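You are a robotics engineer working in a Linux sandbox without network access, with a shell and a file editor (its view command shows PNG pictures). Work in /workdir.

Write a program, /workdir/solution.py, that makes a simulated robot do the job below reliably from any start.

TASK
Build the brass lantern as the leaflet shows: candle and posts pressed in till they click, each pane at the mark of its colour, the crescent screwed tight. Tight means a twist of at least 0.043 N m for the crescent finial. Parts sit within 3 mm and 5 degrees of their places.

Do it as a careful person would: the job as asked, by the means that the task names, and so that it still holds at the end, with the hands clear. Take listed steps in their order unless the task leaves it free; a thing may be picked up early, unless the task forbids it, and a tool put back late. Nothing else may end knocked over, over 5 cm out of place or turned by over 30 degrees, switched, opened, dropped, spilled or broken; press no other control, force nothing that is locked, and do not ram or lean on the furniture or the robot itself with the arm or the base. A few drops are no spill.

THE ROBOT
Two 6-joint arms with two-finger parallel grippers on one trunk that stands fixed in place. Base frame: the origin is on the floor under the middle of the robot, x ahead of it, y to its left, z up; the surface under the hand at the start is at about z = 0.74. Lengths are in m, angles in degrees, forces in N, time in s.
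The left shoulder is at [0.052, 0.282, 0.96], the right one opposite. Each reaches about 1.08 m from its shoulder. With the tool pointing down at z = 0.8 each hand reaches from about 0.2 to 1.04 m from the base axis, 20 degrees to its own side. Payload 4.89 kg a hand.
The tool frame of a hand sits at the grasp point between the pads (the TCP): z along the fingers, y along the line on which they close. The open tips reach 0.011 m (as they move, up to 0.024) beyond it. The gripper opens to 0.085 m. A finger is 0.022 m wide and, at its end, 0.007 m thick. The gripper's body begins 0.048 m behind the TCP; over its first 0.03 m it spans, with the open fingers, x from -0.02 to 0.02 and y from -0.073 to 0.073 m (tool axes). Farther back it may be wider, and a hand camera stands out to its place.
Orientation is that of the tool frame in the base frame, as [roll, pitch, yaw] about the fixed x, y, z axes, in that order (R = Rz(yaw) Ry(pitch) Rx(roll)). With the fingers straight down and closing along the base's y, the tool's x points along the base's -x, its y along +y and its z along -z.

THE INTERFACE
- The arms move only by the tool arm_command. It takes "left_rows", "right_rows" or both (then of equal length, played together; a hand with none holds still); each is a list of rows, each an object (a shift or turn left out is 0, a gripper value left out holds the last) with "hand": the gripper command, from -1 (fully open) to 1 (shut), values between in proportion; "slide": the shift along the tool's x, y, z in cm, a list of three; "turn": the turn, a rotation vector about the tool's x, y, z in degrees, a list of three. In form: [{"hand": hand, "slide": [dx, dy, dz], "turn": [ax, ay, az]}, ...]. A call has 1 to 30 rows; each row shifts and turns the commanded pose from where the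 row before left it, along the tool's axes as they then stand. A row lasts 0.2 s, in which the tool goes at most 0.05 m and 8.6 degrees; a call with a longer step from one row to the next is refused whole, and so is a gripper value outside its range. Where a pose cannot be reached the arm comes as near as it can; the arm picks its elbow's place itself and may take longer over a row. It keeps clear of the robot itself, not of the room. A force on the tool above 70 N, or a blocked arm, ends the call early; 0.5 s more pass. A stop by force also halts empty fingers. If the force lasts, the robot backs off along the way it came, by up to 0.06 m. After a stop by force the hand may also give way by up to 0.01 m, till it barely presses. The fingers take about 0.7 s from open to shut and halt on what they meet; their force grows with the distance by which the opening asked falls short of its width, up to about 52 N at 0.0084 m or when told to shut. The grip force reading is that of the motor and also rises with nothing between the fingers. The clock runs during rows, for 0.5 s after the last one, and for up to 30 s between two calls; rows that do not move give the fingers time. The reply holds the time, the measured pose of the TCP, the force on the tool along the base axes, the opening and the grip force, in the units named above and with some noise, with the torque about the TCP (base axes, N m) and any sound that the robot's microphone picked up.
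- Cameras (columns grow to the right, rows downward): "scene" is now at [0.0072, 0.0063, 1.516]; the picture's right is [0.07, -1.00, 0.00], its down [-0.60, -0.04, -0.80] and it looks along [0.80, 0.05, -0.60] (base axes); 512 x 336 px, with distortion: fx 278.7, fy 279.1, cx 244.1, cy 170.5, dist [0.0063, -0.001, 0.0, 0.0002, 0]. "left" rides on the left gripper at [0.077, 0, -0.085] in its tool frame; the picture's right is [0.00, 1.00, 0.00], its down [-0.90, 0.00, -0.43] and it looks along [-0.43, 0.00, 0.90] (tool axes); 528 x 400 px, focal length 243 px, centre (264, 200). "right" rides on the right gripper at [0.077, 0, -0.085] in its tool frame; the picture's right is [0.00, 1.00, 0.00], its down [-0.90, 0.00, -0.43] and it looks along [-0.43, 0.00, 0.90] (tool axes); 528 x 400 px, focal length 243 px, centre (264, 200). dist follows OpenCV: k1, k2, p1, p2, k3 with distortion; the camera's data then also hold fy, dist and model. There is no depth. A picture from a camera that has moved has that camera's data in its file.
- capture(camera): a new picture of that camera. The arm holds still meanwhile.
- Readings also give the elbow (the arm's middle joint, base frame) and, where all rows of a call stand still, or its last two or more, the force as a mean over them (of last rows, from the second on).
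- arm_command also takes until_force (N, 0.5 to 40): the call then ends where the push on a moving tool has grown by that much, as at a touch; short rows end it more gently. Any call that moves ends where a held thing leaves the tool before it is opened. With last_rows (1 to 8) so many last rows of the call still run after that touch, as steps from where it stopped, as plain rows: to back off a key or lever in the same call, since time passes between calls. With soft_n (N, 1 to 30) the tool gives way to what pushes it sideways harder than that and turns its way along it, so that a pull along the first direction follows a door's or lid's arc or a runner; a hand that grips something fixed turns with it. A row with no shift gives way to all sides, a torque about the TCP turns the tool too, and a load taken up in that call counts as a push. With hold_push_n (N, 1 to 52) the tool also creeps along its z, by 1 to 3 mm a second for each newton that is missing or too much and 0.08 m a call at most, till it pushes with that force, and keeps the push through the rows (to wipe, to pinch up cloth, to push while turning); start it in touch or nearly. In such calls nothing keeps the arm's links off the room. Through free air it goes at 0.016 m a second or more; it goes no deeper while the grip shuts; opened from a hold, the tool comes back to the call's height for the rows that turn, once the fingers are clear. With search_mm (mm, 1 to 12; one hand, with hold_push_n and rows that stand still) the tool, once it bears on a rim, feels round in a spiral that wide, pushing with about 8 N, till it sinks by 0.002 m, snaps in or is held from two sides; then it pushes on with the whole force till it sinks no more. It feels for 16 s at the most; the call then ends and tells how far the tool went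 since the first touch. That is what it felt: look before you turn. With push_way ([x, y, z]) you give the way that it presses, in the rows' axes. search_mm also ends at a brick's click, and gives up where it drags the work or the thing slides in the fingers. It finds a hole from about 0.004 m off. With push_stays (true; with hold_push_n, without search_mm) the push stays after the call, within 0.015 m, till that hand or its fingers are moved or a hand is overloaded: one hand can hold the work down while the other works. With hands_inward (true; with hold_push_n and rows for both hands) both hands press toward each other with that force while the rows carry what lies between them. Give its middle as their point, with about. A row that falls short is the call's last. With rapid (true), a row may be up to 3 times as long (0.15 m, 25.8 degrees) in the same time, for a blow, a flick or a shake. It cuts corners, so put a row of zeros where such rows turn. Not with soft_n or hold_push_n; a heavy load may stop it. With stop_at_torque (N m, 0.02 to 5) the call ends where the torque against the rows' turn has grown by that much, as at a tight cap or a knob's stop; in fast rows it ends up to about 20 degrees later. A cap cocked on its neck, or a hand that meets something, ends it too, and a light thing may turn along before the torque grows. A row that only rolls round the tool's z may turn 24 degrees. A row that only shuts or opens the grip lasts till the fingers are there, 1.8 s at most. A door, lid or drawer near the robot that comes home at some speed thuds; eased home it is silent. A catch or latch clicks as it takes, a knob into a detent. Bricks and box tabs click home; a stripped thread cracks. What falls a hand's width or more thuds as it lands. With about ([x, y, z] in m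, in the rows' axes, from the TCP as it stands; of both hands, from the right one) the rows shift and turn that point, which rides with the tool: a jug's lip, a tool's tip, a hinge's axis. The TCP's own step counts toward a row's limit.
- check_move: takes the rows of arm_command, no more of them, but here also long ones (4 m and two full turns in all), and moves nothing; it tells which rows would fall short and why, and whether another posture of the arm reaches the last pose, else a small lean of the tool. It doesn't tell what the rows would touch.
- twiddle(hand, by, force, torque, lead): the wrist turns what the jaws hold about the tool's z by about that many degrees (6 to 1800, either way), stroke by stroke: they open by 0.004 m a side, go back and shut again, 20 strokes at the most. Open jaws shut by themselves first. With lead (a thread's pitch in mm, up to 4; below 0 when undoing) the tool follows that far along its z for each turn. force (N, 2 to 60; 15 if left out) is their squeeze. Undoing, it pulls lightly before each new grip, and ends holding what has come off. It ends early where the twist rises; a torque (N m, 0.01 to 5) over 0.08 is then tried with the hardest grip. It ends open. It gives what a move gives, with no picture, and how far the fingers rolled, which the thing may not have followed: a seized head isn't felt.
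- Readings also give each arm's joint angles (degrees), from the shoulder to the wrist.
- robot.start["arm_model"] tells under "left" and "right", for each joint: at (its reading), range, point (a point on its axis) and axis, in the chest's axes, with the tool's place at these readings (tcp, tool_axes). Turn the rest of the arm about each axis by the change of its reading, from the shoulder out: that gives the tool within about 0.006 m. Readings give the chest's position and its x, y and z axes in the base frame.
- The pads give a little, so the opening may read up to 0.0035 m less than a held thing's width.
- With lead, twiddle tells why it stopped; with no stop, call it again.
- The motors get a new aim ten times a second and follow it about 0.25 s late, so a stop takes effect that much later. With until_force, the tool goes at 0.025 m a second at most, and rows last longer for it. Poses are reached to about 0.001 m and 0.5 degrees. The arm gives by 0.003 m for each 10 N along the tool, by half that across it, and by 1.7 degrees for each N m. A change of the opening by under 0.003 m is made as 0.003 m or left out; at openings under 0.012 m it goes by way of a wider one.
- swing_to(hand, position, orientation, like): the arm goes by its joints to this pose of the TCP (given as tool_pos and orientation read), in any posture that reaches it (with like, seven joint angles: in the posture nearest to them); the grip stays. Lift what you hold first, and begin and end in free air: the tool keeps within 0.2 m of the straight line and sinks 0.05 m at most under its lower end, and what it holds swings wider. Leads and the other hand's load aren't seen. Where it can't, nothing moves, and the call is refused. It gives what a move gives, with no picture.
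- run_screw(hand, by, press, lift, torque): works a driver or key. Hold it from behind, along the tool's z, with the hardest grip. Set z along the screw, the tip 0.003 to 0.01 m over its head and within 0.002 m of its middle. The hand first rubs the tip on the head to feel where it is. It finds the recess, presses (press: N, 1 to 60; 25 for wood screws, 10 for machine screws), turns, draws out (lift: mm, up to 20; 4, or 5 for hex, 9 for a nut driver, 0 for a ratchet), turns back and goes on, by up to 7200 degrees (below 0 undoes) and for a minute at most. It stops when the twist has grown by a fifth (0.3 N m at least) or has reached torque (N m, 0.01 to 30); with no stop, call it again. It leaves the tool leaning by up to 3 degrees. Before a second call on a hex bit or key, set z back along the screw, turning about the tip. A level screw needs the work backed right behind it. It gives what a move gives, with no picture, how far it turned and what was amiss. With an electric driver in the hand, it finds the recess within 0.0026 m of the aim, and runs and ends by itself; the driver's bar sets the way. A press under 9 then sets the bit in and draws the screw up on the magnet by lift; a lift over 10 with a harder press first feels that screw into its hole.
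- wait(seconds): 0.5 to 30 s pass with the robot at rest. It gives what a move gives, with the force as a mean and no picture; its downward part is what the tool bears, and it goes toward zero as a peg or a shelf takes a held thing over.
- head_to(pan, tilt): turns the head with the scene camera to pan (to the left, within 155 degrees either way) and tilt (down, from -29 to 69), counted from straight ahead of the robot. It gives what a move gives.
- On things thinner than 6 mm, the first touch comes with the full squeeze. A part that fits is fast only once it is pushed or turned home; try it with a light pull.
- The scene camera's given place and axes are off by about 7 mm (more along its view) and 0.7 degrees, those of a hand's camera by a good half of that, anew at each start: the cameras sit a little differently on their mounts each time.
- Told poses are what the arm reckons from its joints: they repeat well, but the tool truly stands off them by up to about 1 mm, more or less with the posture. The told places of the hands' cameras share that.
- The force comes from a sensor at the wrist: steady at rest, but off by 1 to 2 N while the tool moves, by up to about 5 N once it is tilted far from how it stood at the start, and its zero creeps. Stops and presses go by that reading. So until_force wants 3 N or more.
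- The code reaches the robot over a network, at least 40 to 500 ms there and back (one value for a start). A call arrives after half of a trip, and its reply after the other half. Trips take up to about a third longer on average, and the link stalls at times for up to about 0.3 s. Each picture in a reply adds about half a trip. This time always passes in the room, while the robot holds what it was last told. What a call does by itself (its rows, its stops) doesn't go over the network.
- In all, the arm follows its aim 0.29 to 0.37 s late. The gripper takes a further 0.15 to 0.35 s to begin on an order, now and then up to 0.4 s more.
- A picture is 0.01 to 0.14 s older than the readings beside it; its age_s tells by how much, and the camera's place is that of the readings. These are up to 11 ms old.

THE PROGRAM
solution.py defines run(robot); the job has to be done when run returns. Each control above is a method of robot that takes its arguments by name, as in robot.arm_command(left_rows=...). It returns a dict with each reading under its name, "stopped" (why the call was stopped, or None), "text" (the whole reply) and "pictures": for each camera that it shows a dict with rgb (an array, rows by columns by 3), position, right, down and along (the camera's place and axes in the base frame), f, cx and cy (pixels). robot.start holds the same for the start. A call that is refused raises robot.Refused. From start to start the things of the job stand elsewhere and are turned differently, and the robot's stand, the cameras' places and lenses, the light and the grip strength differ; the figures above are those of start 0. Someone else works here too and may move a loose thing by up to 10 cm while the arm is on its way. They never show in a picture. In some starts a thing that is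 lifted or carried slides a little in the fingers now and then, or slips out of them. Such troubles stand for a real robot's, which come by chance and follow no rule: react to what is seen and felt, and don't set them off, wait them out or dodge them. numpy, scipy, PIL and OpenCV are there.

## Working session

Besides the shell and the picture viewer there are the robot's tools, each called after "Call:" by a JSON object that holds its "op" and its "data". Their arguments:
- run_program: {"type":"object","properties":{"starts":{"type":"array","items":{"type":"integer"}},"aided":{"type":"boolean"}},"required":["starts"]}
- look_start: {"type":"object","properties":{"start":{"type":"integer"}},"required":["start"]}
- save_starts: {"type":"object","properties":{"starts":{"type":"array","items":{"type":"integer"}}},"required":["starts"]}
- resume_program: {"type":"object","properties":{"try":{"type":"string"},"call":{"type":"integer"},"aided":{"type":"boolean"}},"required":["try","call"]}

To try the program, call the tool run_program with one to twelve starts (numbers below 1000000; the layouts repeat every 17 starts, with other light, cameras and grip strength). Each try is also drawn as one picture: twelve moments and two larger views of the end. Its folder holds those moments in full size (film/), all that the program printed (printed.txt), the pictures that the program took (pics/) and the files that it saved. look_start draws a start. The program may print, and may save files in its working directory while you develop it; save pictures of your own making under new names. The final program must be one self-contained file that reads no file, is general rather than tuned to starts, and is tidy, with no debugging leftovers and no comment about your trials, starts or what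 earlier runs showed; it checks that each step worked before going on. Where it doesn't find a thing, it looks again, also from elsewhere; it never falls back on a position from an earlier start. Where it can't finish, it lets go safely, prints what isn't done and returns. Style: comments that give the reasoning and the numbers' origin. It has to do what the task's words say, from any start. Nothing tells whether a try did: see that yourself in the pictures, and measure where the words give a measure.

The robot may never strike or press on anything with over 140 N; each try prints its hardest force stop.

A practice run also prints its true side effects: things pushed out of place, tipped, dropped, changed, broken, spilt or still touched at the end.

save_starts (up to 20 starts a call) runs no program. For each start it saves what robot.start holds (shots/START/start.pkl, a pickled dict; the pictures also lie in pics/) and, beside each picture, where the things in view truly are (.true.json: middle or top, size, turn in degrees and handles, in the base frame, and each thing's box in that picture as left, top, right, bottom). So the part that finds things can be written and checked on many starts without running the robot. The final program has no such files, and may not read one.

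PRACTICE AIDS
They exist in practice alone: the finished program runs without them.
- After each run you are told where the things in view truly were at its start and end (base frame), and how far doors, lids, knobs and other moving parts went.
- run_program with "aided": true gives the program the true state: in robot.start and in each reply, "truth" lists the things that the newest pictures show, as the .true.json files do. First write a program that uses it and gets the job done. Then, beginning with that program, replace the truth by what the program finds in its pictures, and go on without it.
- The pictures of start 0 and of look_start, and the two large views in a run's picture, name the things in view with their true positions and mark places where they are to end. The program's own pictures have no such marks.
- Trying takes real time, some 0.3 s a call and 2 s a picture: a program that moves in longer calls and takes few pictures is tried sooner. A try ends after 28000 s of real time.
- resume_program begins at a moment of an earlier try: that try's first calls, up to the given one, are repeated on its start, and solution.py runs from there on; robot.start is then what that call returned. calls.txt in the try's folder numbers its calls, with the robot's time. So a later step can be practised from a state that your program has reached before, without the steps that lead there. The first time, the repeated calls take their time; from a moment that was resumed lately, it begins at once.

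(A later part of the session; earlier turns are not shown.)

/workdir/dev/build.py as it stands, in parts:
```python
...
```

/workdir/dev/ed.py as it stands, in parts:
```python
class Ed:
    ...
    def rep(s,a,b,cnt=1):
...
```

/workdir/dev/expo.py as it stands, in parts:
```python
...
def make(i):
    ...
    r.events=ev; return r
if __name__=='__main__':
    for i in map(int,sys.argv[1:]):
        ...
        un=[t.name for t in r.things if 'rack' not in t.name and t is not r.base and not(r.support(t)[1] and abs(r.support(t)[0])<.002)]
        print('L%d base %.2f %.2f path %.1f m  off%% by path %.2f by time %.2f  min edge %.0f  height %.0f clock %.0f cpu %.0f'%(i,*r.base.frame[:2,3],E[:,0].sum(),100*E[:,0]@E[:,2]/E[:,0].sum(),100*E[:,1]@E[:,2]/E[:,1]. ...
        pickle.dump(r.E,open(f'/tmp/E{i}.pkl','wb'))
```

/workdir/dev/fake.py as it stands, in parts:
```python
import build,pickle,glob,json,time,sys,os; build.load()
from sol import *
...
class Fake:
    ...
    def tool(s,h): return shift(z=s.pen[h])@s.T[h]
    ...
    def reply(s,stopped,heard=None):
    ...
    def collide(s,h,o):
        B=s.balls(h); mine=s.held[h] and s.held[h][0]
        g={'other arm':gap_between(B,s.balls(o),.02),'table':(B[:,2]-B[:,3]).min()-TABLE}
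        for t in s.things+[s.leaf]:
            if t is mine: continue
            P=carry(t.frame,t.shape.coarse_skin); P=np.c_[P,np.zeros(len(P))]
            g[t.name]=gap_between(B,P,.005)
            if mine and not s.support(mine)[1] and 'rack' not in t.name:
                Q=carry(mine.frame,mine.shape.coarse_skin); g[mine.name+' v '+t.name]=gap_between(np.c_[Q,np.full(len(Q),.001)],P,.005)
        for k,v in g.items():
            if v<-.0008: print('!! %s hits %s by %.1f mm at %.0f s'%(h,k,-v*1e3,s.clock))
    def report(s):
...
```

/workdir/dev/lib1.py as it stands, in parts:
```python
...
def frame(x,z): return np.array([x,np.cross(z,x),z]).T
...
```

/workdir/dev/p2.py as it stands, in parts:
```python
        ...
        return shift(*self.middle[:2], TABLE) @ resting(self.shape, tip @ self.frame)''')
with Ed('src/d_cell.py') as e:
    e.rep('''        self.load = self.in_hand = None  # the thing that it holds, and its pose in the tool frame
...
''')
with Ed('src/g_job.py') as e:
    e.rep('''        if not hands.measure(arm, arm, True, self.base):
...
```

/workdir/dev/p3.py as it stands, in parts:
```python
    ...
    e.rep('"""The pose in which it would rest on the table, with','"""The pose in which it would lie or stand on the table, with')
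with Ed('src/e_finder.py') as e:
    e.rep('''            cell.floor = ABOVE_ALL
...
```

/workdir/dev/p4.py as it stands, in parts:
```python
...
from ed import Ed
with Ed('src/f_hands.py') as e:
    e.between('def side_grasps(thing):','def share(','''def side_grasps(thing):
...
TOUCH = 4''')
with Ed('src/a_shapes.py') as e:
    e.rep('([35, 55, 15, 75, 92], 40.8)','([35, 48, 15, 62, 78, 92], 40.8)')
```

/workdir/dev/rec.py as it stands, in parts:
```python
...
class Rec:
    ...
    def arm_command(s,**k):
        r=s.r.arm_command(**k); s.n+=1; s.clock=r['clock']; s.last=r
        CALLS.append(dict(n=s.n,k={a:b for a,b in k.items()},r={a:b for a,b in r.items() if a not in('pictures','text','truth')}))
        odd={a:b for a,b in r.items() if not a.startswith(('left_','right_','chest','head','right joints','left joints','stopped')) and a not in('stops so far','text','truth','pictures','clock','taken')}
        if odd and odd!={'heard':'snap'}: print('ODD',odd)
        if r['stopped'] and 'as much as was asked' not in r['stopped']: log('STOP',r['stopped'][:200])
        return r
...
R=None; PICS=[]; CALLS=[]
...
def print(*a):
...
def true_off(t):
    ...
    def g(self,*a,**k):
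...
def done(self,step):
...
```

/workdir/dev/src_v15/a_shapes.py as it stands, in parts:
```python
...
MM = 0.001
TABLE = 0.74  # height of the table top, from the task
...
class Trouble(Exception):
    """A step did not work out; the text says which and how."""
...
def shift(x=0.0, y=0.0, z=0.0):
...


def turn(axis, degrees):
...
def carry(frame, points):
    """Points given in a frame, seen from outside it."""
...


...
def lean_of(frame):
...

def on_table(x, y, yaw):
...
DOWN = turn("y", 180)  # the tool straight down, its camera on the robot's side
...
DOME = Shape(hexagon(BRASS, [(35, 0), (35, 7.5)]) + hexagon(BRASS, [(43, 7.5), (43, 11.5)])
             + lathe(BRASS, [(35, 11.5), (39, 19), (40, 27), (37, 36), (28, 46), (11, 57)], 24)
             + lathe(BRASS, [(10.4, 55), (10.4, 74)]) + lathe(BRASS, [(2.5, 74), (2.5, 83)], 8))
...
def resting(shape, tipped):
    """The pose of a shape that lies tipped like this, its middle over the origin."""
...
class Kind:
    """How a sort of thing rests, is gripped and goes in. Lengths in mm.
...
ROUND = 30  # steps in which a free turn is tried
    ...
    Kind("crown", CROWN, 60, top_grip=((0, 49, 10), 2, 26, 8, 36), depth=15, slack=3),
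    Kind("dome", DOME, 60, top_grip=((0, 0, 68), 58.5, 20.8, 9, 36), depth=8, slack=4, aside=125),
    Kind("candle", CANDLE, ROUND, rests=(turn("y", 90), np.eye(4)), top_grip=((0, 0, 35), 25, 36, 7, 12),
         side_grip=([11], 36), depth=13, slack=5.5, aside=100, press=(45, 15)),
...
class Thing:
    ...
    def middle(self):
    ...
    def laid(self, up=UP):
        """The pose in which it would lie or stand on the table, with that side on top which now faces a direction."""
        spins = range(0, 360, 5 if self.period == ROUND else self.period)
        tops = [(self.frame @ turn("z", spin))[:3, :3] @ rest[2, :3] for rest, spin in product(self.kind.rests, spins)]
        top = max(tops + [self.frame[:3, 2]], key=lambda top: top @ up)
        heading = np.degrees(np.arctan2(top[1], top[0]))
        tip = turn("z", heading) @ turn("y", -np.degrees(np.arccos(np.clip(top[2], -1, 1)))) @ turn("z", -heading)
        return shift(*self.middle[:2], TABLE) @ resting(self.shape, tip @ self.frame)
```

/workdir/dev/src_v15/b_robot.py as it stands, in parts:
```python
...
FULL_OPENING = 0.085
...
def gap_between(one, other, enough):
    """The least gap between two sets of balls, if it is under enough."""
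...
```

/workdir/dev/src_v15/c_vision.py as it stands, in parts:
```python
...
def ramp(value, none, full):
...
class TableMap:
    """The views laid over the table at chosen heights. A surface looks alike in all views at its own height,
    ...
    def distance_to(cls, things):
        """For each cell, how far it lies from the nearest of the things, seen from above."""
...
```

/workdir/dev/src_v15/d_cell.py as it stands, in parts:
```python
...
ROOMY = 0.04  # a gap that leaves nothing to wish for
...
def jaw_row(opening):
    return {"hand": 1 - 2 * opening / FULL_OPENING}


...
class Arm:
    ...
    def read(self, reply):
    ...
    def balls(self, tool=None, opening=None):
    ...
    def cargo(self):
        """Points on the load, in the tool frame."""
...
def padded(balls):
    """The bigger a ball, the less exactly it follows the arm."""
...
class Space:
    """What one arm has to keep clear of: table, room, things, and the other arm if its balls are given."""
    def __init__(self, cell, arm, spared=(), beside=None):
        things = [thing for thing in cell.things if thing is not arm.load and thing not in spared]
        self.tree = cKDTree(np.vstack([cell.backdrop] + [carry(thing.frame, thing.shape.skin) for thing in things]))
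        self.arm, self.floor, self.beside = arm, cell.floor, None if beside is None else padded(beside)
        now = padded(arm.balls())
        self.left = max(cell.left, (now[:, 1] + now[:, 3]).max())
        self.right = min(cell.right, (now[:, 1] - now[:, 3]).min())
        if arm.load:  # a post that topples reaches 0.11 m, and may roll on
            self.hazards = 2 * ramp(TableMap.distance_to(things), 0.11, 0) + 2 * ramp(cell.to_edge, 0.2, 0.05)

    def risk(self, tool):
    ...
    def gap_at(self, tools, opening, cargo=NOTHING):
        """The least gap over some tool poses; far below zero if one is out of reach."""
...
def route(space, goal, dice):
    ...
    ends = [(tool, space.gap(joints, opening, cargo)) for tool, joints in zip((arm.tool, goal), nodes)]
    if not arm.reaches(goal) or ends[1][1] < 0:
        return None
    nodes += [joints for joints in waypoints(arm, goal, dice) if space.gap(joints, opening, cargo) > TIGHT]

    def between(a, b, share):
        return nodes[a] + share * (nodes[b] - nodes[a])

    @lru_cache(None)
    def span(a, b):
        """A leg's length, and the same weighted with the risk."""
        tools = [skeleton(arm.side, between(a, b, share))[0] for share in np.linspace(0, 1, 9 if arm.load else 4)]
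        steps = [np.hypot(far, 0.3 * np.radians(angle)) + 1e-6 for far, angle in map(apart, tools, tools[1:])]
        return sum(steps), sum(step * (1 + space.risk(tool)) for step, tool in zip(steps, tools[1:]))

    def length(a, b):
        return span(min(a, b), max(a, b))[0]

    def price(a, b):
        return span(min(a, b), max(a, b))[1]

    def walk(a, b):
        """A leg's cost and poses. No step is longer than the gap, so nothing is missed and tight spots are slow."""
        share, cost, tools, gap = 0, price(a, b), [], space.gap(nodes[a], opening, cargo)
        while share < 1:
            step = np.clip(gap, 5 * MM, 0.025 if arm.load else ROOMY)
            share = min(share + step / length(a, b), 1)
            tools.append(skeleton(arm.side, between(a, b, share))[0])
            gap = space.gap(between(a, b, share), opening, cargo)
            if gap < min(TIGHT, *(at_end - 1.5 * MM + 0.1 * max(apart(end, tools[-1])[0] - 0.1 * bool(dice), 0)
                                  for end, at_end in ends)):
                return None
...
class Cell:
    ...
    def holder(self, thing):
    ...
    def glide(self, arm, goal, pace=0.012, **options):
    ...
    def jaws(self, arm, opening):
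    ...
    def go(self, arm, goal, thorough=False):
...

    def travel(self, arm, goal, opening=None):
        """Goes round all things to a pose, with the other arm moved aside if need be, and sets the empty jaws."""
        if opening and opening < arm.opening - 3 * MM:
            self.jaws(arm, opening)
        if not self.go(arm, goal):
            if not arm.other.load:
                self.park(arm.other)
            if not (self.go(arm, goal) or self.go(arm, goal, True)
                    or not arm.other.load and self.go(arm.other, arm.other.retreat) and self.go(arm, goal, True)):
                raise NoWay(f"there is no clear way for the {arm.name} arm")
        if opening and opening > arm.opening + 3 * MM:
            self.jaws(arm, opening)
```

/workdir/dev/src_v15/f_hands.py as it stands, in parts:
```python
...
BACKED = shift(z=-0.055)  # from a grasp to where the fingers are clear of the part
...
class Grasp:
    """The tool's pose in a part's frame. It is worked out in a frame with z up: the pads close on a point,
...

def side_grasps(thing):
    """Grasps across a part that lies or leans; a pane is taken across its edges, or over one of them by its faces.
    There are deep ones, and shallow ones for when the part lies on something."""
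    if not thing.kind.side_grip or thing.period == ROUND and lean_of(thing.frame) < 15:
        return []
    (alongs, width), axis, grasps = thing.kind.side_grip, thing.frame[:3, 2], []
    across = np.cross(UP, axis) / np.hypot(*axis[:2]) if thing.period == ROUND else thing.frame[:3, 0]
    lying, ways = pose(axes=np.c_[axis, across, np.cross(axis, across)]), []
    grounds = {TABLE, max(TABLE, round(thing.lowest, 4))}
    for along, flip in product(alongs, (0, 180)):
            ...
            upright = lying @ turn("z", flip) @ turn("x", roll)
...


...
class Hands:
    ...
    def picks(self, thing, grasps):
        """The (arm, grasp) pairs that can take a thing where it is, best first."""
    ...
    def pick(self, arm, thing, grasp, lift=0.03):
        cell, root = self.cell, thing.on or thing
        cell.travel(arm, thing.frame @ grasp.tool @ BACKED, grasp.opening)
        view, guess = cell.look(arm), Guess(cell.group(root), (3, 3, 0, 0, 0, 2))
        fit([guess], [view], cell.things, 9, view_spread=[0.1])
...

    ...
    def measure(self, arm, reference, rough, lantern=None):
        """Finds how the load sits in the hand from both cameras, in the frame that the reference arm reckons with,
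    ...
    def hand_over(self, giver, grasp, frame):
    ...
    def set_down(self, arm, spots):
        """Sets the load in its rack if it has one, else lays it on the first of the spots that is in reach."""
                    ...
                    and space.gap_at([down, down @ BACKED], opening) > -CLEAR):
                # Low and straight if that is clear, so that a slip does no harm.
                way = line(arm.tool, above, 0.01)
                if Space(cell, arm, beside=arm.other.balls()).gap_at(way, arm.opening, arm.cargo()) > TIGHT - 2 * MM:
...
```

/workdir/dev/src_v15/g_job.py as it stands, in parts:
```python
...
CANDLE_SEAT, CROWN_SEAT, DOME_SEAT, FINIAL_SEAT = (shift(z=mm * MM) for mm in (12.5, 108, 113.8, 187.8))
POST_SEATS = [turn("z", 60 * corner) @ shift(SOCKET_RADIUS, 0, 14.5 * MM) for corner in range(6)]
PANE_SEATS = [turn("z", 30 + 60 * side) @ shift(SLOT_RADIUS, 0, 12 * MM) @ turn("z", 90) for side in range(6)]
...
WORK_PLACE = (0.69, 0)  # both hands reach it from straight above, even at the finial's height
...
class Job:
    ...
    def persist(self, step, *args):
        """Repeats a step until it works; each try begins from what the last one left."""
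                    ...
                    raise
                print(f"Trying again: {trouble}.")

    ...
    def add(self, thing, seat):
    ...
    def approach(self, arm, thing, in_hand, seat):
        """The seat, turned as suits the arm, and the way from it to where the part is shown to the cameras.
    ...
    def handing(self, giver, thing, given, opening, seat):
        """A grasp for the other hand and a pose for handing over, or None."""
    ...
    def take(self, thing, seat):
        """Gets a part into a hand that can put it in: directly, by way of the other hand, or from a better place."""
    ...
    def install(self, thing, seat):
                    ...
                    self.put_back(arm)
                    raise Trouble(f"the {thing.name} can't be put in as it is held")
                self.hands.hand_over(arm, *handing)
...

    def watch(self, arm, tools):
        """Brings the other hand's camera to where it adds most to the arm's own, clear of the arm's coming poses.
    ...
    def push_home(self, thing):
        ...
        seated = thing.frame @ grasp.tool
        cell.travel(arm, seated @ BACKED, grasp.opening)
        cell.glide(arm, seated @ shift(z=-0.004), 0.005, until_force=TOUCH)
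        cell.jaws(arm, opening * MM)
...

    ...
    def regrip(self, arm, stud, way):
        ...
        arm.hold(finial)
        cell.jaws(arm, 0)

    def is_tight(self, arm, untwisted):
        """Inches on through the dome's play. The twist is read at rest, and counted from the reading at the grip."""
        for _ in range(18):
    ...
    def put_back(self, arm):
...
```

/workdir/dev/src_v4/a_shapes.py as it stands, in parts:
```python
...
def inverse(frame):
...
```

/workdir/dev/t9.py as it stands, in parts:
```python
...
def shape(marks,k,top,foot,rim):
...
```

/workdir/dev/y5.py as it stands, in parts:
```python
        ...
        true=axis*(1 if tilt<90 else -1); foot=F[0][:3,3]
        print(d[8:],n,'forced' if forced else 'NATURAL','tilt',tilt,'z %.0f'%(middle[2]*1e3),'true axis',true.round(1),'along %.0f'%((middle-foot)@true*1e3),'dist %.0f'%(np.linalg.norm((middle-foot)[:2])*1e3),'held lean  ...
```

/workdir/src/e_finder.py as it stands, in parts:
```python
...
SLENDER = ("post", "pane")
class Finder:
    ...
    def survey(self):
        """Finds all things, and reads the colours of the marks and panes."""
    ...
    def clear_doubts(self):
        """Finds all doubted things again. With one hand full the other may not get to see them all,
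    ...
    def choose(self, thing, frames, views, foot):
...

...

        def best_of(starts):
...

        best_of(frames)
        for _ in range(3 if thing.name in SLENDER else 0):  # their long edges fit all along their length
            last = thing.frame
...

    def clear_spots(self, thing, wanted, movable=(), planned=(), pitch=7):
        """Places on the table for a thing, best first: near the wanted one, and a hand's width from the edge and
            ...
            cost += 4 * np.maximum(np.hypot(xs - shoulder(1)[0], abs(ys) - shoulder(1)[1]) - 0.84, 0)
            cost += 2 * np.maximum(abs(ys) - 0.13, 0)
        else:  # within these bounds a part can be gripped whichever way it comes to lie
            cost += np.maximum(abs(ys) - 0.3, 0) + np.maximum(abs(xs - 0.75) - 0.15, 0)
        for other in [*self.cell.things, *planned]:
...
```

```bash
cd /workdir/dev && export OMP_NUM_THREADS=1 OPENBLAS_NUM_THREADS=1 && python - <<'E'
from ed import Ed
with Ed('src/a_shapes.py') as e:
    e.rep('''    Kind("dome", DOME, 60, top_grip=((0, 0, 68), 58.5, 20.8, 9, 36), depth=8, slack=4, aside=125),
''','''    Kind("dome", DOME, 60, rests=(np.eye(4), turn("y", 125)), top_grip=((0, 0, 68), 58.5, 20.8, 9, 36),
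         depth=8, slack=4, aside=125),
''')
    e.rep('''        spins = range(0, 360, 5 if self.period == ROUND else self.period)
        tops = [(self.frame @ turn("z", spin))[:3, :3] @ rest[2, :3] for rest, spin in product(self.kind.rests, spins)]
        top = max(tops + [self.frame[:3, 2]], key=lambda top: top @ up)
''','''        spins, axis = range(0, 360, 180 if self.period == 180 else 5), self.frame[:3, 2]
        tops = [(self.frame @ turn("z", spin))[:3, :3] @ rest[2, :3] for rest, spin in product(self.kind.rests, spins)]
        top = axis if self.name == "dome" and axis @ up > 0 else max(tops + [axis], key=lambda top: top @ up)
''')
with Ed('src/d_cell.py') as e:
    e.rep('''    return {"hand": 1 - 2 * opening / FULL_OPENING}''','''    return {"hand": max(1 - 2 * opening / FULL_OPENING, -1)}''')
    e.rep('''        if arm.load:  # a post that topples reaches 0.11 m, and may roll on
            self.hazards = 2 * ramp(TableMap.distance_to(things), 0.11, 0) + 2 * ramp(cell.to_edge, 0.2, 0.05)
''','''        if arm.load:  # a post that topples reaches 0.11 m and may roll as far again; from the floor there is no way back
            self.hazards = 2 * ramp(TableMap.distance_to(things), 0.11, 0) + 8 * ramp(cell.to_edge, 0.24, 0.05) ** 2
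''')
with Ed('src/e_finder.py') as e:
    e.rep('''        for _ in range(3 if thing.name in SLENDER else 0):''','''        if thing.name == "dome" and lean_of(thing.frame) > 90:  # it can roll on its bulb
            best_of([thing.frame @ turn("z", spin) for spin in (0, 15, 30, 45)])
        for _ in range(3 if thing.name in SLENDER else 0):''')
    e.rep('''            cost += 2 * np.maximum(abs(ys) - 0.13, 0)
''','''            cost += 2 * np.maximum(abs(ys) - 0.13, 0)
            cost += 2.5 * np.maximum(0.23 - self.cell.to_edge, 0)  # parts are carried all round it
''')
with Ed('src/f_hands.py') as e:
    e.rep('''def side_grasps(thing):
    """Grasps across a part that lies or leans; a pane is taken across its edges, or over one of them by its faces.
    There are deep ones, and shallow ones for when the part lies on something."""
''','''@lru_cache(None)
def dome_grasps():
    """Flat grasps of the neck, which reach farther than those from above, and grasps of the hexagon under the rim,
    which is on top when the dome has tipped over."""
    neck = [Grasp(turn("z", spin) @ turn("y", tilt) @ DOWN, (0, 0, 71 * MM), 58.5 * MM, 20.8, 9)
            for spin, tilt in product(range(0, 360, ROUND), (48, 60, 72, -48, -60, -72))]
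    return neck + [Grasp(turn("z", spin) @ turn("y", tilt) @ DOWN, (0, 0, 6 * MM), -6 * MM, 70, 6.5, turn("y", 180))
                   for spin, tilt in product(range(0, 360, 60), range(-72, 73, 12))]


def side_grasps(thing):
    """Grasps across a part that lies or leans; a pane is taken across its edges, or over one of them by its faces.
    There are deep ones, and shallow ones for when the part lies on something."""
    if thing.name == "dome":
        return dome_grasps()
''')
E
awk 'length>120' ../src/*.py
cat > reachdome.py <<'E'
# where can the dome (upright / tipped) be fetched?  planning sim, lantern finished up to the crown
from expo import *
import io,contextlib
def setup(i,base=None):
    r=make(i); job=Job(r); job.finder.survey(); c=job.cell; f=job.finder
    def put(t,F,on): t.frame=t.obj.frame=F; t.on=on; t.obj.snapped=True
    spot=f.clear_spots(job.base,WORK_PLACE,movable=list(f.loose.values()))[0]
    put(job.base,on_table(*spot,10),None); B=job.base.frame
    for t,s in [(f.loose['candle'],CANDLE_SEAT),(f.loose['crown'],CROWN_SEAT),*zip(f.posts,POST_SEATS),*zip(f.panes,PANE_SEATS)]: put(t,B@s,job.base)
    put(f.loose['finial'],shift(.3,0,0)@f.loose['finial'].frame,None)
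    for a in c.arms: r.T[a.name]=a.home
    for a in c.arms: a.read(r.reply(None))
    return r,job,put
if __name__=='__main__':
  mode=sys.argv[1]
  for seed in map(int,sys.argv[2:]):
    d=np.random.default_rng(seed); r,job,put=setup(seed%17); t=job.finder.loose['dome']; c=job.cell
    P=cKDTree(np.vstack([c.backdrop]+[carry(o.frame,o.shape.skin) for o in c.things if o is not t]))
    while 1:
        F=on_table(d.uniform(1.03,1.14),d.uniform(-.45,.45),d.uniform(0,360)) if mode=='far' else on_table(d.uniform(.56,1.05),d.uniform(-.35,.35),d.uniform(0,360))@t.kind.rests[1]@turn('z',d.uniform(0,60))
        if mode!='far': F=shift(z=TABLE-carry(F,t.shape.corners)[:,2].min())@F
        if P.query(carry(F,t.shape.skin))[0].min()>.004 and P.query(F[:3,3])[0]>.03 and np.hypot(*(F[:2,3]-job.base.frame[:2,3]))>.1 and not(F[0,3]>r.leaf.frame[0,3]-.04 and abs(F[1,3]-r.leaf.frame[1,3])<.23): break
    put(t,F,None); t0=time.time(); o=io.StringIO()
    with contextlib.redirect_stdout(o):
        try: job.add(t,DOME_SEAT); res='ok'
        except Trouble as e: res='FAILED %s'%e
    print(seed,'at',F[:2,3].round(3),'axis',F[:3,2].round(2),res,'|',' / '.join(dict.fromkeys(l.strip().replace('Trying again: ','') for l in o.getvalue().splitlines()))[:260],'cpu %.0f'%(time.time()-t0),flush=True)
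E
(timeout 560 python reachdome.py far $(seq 1 30) > /tmp/a0 2>&1 & timeout 560 python reachdome.py tip $(seq 1 30) > /tmp/a1 2>&1; wait); cat /tmp/a0 /tmp/a1 | cut -c1-330
```

```text
        if arm.load:  # a post that topples reaches 0.11 m and may roll as far again; from the floor there is no way back
1 at [1.086 0.405] axis [0. 0. 1.] ok |  cpu 12
2 at [ 1.059 -0.181] axis [0. 0. 1.] ok |  cpu 7
3 at [ 1.043 -0.098] axis [0. 0. 1.] ok |  cpu 5
4 at [1.039 0.097] axis [0. 0. 1.] ok |  cpu 4
5 at [1.119 0.277] axis [0. 0. 1.] ok | the dome had to be moved to where it can be gripped well. cpu 5
6 at [1.071 0.439] axis [0. 0. 1.] ok |  cpu 4
7 at [1.099 0.357] axis [0. 0. 1.] ok |  cpu 5
8 at [1.066 0.439] axis [0. 0. 1.] ok |  cpu 5
9 at [1.125 0.376] axis [0. 0. 1.] ok | the dome had to be moved to where it can be gripped well. cpu 16
10 at [1.046 0.012] axis [0. 0. 1.] ok | the dome had to be moved to where it can be gripped well. / !! right hits other arm by 2.3 mm at 41 s / !! right hits other arm by 6.2 mm at 41 s / !! right hits other arm by 9.3 mm at 41 s / !! right hits other arm by 10.7 mm at 42 s / !! right hits other arm cpu 23
11 at [ 1.044e+00 -1.000e-03] axis [0. 0. 1.] ok | the dome had to be moved to where it can be gripped well. cpu 6
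12 at [1.058 0.402] axis [0. 0. 1.] ok |  cpu 9
13 at [1.125 0.32 ] axis [0. 0. 1.] ok | the dome had to be moved to where it can be gripped well. cpu 6
14 at [ 1.086 -0.244] axis [0. 0. 1.] ok |  cpu 5
15 at [1.106 0.284] axis [0. 0. 1.] ok | the dome had to be moved to where it can be gripped well. cpu 4
16 at [ 1.118 -0.284] axis [0. 0. 1.] ok | the dome had to be moved to where it can be gripped well. / !! left hits other arm by 3.4 mm at 44 s / !! left hits other arm by 5.0 mm at 44 s / !! left hits other arm by 3.8 mm at 45 s / !! left hits other arm by 4.6 mm at 46 s / !! left hits other arm by 5. cpu 21
17 at [ 1.123 -0.305] axis [0. 0. 1.] ok | the dome had to be moved to where it can be gripped well. cpu 29
18 at [1.074 0.196] axis [0. 0. 1.] ok |  cpu 8
19 at [1.076 0.383] axis [0. 0. 1.] ok |  cpu 7
20 at [ 1.061 -0.035] axis [0. 0. 1.] ok | the dome had to be moved to where it can be gripped well. cpu 7
21 at [1.04  0.118] axis [0. 0. 1.] ok |  cpu 5
22 at [ 1.07  -0.271] axis [0. 0. 1.] ok |  cpu 6
23 at [1.043 0.138] axis [0. 0. 1.] ok |  cpu 3
24 at [ 1.126 -0.372] axis [0. 0. 1.] ok | the dome had to be moved to where it can be gripped well. cpu 30
25 at [ 1.048 -0.45 ] axis [0. 0. 1.] ok |  cpu 4
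26 at [ 1.084 -0.239] axis [0. 0. 1.] ok |  cpu 6
27 at [1.066 0.388] axis [0. 0. 1.] ok |  cpu 8
28 at [ 1.034 -0.405] axis [0. 0. 1.] ok |  cpu 7
29 at [ 1.059 -0.334] axis [0. 0. 1.] ok |  cpu 8
30 at [ 1.056 -0.064] axis [0. 0. 1.] ok | the dome had to be moved to where it can be gripped well. cpu 5
1 at [0.733 0.17 ] axis [-0.27  0.77 -0.57] ok | hand over dome cpu 27
2 at [ 0.675 -0.11 ] axis [ 0.32 -0.75 -0.57] ok | hand over dome cpu 53
3 at [ 0.591 -0.152] axis [ 0.26 -0.78 -0.57] ok | hand over dome cpu 36
4 at [0.988 0.013] axis [ 0.81 -0.12 -0.57] ok | hand over dome cpu 16
5 at [0.988 0.219] axis [-0.82 -0.08 -0.57] ok | hand over dome cpu 12
6 at [ 0.847 -0.135] axis [-0.56  0.6  -0.57] ok | hand over dome cpu 19
7 at [0.861 0.312] axis [ 0.13 -0.81 -0.57] ok | hand over dome cpu 12
8 at [ 1.018 -0.089] axis [-0.76  0.31 -0.57] ok | hand over dome cpu 15
9 at [ 1.014 -0.129] axis [-0.65 -0.49 -0.57] FAILED no hand can grip the dome | no hand can grip the dome. cpu 6
10 at [ 1.012 -0.175] axis [ 0.39 -0.72 -0.57] FAILED no hand can grip the dome | no hand can grip the dome. cpu 8
11 at [0.602 0.285] axis [ 0.74  0.35 -0.57] ok | hand over dome cpu 21
12 at [0.67  0.281] axis [ 0.3   0.76 -0.57] ok | hand over dome cpu 57
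13 at [0.971 0.28 ] axis [ 0.31 -0.76 -0.57] ok | hand over dome cpu 32
14 at [ 0.977 -0.065] axis [-0.24 -0.78 -0.57] ok | hand over dome cpu 12
15 at [0.918 0.193] axis [-0.46  0.68 -0.57] ok | hand over dome cpu 13
16 at [ 0.81  -0.067] axis [ 0.68  0.46 -0.57] ok | hand over dome cpu 14
17 at [0.584 0.378] axis [ 0.41 -0.71 -0.57] ok | hand over dome cpu 22
18 at [0.762 0.119] axis [-0.16  0.8  -0.57] ok | hand over dome cpu 36
19 at [0.771 0.264] axis [-0.12  0.81 -0.57] ok | hand over dome cpu 46
20 at [ 0.733 -0.32 ] axis [ 0.67  0.48 -0.57] ok | hand over dome cpu 19
21 at [0.951 0.107] axis [-0.2  -0.79 -0.57] ok | hand over dome cpu 16
22 at [ 0.711 -0.228] axis [ 0.7   0.43 -0.57] ok | hand over dome cpu 24
23 at [0.877 0.074] axis [ 0.57  0.59 -0.57] ok | hand over dome cpu 19
24 at [0.932 0.257] axis [-0.19 -0.8  -0.57] ok | hand over dome cpu 11
```

```bash
cd /workdir/dev && export OMP_NUM_THREADS=1 OPENBLAS_NUM_THREADS=1 && python - <<'E'
s=open('fake.py').read()
s=s.replace("""print('!! %s hits %s by %.1f mm at %.0f s'%(h,k,-v*1e3,s.clock))""","""print('!! %s hits %s in %s'%(h,k,'<'.join(f.name for f in traceback.extract_stack()[::-1] if f.filename=='<sol>' and f.name not in('command','follow','persist','install','add','build','run','add_all'))))""").replace("import build,","import traceback,build,")
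open('fake.py','w').write(s)
from ed import Ed
with Ed('src/d_cell.py') as e:
    e.rep("# a post that topples reaches 0.11 m and may roll as far again; from the floor there is no way back","# a post that topples reaches 0.11 m and may roll as far again; on the floor it is lost")
E
python reachdome.py far 10 16
```

```text
10 at [1.046 0.012] axis [0. 0. 1.] ok | the dome had to be moved to where it can be gripped well. / !! right hits other arm in glide<close_on<pick<take / !! right hits other arm in jaws<close_on<pick<take / !! right hits other arm in glide<pick<take cpu 22
16 at [ 1.118 -0.284] axis [0. 0. 1.] ok | the dome had to be moved to where it can be gripped well. / !! left hits other arm in glide<close_on<pick<take / !! left hits other arm in jaws<close_on<pick<take / !! left hits other arm in glide<pick<take cpu 22
```

```bash
cd /workdir/dev && export OMP_NUM_THREADS=1 OPENBLAS_NUM_THREADS=1 && python - <<'E'
from ed import Ed
with Ed('src/d_cell.py') as e:
    e.rep('''    def travel(self, arm, goal, opening=None):''','''    def make_way(self, arm, tool):
        """Takes the other arm away if it stands close to a pose that this one will go straight on to."""
        for goal in () if arm.other.load else (arm.other.home, arm.other.retreat):
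            if gap_between(padded(arm.balls(tool)), padded(arm.other.balls()), ROOMY) < 0.02:
                self.go(arm.other, goal)

    def travel(self, arm, goal, opening=None):''')
with Ed('src/f_hands.py') as e:
    e.rep('''        cell.travel(arm, thing.frame @ grasp.tool @ BACKED, grasp.opening)
        view, guess''','''        cell.make_way(arm, thing.frame @ grasp.tool)
        cell.travel(arm, thing.frame @ grasp.tool @ BACKED, grasp.opening)
        view, guess''')
    e.rep('''                # Low and straight if that is clear, so that a slip does no harm.
''','''                cell.make_way(arm, down)
                # Low and straight if that is clear, so that a slip does no harm.
''')
    e.rep('''                    cell.jaws(arm, 0)
                    cell.travel(arm, shift(z=0.03) @ tool)
''','''                    cell.jaws(arm, 0)
                    cell.make_way(arm, shift(*way) @ tool)
                    cell.travel(arm, shift(z=0.03) @ tool)
''')
with Ed('src/g_job.py') as e:
    e.rep('''        cell.travel(arm, seated @ BACKED, grasp.opening)
''','''        cell.make_way(arm, seated)
        cell.travel(arm, seated @ BACKED, grasp.opening)
''')
E
python reachdome.py far 10 16; (nohup python expo.py 3 4 0 7 8 5 6 9 > /tmp/a0 2>&1 &  nohup python expo.py 12 1 2 10 14 11 13 15 16 > /tmp/a1 2>&1 &) ; sleep 500; cat /tmp/a0 /tmp/a1 | grep -v "hand over" | uniq | cut -c1-200
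```

```text
10 at [1.046 0.012] axis [0. 0. 1.] ok | the dome had to be moved to where it can be gripped well. cpu 23
16 at [ 1.118 -0.284] axis [0. 0. 1.] ok | the dome had to be moved to where it can be gripped well. cpu 26
L3 base 0.72 -0.09 path 9.0 m  off% by path 0.16 by time 0.25  min edge 114  height 60 clock 916 cpu 113 
L4 base 0.74 -0.04 path 7.7 m  off% by path 0.20 by time 0.24  min edge 129  height 62 clock 849 cpu 117 
L0 base 0.72 -0.05 path 8.5 m  off% by path 0.20 by time 0.29  min edge 111  height 59 clock 861 cpu 119 
L7 base 0.70 -0.13 path 8.5 m  off% by path 0.29 by time 0.45  min edge 99  height 60 clock 872 cpu 117 
L12 base 0.72 -0.05 path 8.7 m  off% by path 0.16 by time 0.23  min edge 123  height 58 clock 905 cpu 118 
L1 base 0.72 0.02 path 7.6 m  off% by path 0.17 by time 0.25  min edge 117  height 59 clock 869 cpu 119 
!! released in the air pane (np.float64(-0.0043000034518152815), False)
Trying again: the pane had to be moved to where it can be gripped well.
!! released in the air pane (np.float64(-0.00430000604213202), False)
Trying again: the pane had to be moved to where it can be gripped well.
!! released in the air pane (np.float64(-0.004300008648143982), False)
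Trying again: the pane had to be moved to where it can be gripped well.
L2 base 0.72 0.06 path 9.8 m  off% by path 0.17 by time 0.24  min edge 108  height 61 clock 971 cpu 134 
L10 base 0.74 0.02 path 8.7 m  off% by path 0.22 by time 0.20  min edge 108  height 62 clock 899 cpu 116 
```

```bash
cd /workdir/dev && cat > goon_dome.py <<'E'
# ---- dev only: tips the dome over or sets it far off, and lets the program fetch it
def build(self):
    f,c,H=self.finder,self.cell,self.hands; f.survey(); self.persist(self.place_base); self.persist(f.calibrate); self.done('base')
    t=f.loose['dome']; d=np.random.default_rng(int(R.start['pictures']['left']['rgb'].sum()))
    def fetch():
        if not c.holder(t): self.take(t,DOME_SEAT)
        arm=c.holder(t)
        if not self.approach(arm,t,arm.in_hand,DOME_SEAT):
            h=self.handing(arm,t,inverse(arm.in_hand),arm.opening,DOME_SEAT)
            if not h: self.put_back(arm); raise Trouble("can't be put in as it is held")
            H.hand_over(arm,*h)
        arm=c.holder(t); seat,away=self.approach(arm,t,arm.in_hand,DOME_SEAT)
        c.travel(arm,away@self.base.frame@seat@inverse(arm.in_hand)); self.watch(arm,[arm.tool,arm.tool]); H.measure(arm,arm,True,self.base); return arm
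    def tip(arm):
        spots=f.clear_spots(t,(d.uniform(.68,.95),d.uniform(-.25,.25)))[:6]; S=Space(c,arm)
        for _ in range(400):
            F=shift(*spots[d.integers(6)],TABLE+.02)@turn('z',d.uniform(0,360))@resting(t.shape,turn('y',d.uniform(58,72))@turn('z',d.uniform(0,360))); T=F@inverse(arm.in_hand)
            if S.gap_at([T,T@BACKED],.085,arm.cargo())>.012:
                c.travel(arm,T); arm.load=None; c.jaws(arm,.085); c.glide(arm,arm.tool@BACKED); t.doubted=True; t.frame=on_table(*t.middle[:2],0); return
        raise Trouble('no place to tip')
    def far(arm):
        if arm.load: self.put_back(arm); f.clear_doubts()
        G=[g for g in dome_grasps()[:72] if (t.frame@g.tool)[0,2]>.8]; arm,g=next(H.picks(t,G),(None,None))
        if not arm: raise Trouble('no flat grasp')
        H.pick(arm,t,g); y=d.uniform(-.2,.2); H.set_down(arm,[(x,y+dy) for x in np.arange(1.1,1,-.005) for dy in(0,.04,-.04)])
    for k in range(5):
        try:
            arm=self.persist(fetch); print('FETCHED',k,arm.name,true_off(t))
            if k==4: self.put_back(arm); break
            if k==2: far(arm)
            else: tip(arm)
            f.clear_doubts(); print('now',t.middle*1e3,'lean %.0f'%lean_of(t.frame),true_off(t))
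        except Trouble as e:
            print('FAILED',e)
            if isinstance(e,Lost): break
Job.build=build
E
cd .. && python dev/build.py dev/rec.py dev/goon_dome.py; cat /tmp/a0 /tmp/a1 | grep -v "hand over" | uniq | cut -c1-200 | grep -v released
```

```text
L3 base 0.72 -0.09 path 9.0 m  off% by path 0.16 by time 0.25  min edge 114  height 60 clock 916 cpu 113 
L4 base 0.74 -0.04 path 7.7 m  off% by path 0.20 by time 0.24  min edge 129  height 62 clock 849 cpu 117 
L0 base 0.72 -0.05 path 8.5 m  off% by path 0.20 by time 0.29  min edge 111  height 59 clock 861 cpu 119 
L7 base 0.70 -0.13 path 8.5 m  off% by path 0.29 by time 0.45  min edge 99  height 60 clock 872 cpu 117 
L12 base 0.72 -0.05 path 8.7 m  off% by path 0.16 by time 0.23  min edge 123  height 58 clock 905 cpu 118 
L1 base 0.72 0.02 path 7.6 m  off% by path 0.17 by time 0.25  min edge 117  height 59 clock 869 cpu 119 
Trying again: the pane had to be moved to where it can be gripped well.
Trying again: the pane had to be moved to where it can be gripped well.
Trying again: the pane had to be moved to where it can be gripped well.
L2 base 0.72 0.06 path 9.8 m  off% by path 0.17 by time 0.24  min edge 108  height 61 clock 971 cpu 134 
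L10 base 0.74 0.02 path 8.7 m  off% by path 0.22 by time 0.20  min edge 108  height 62 clock 899 cpu 116 
```

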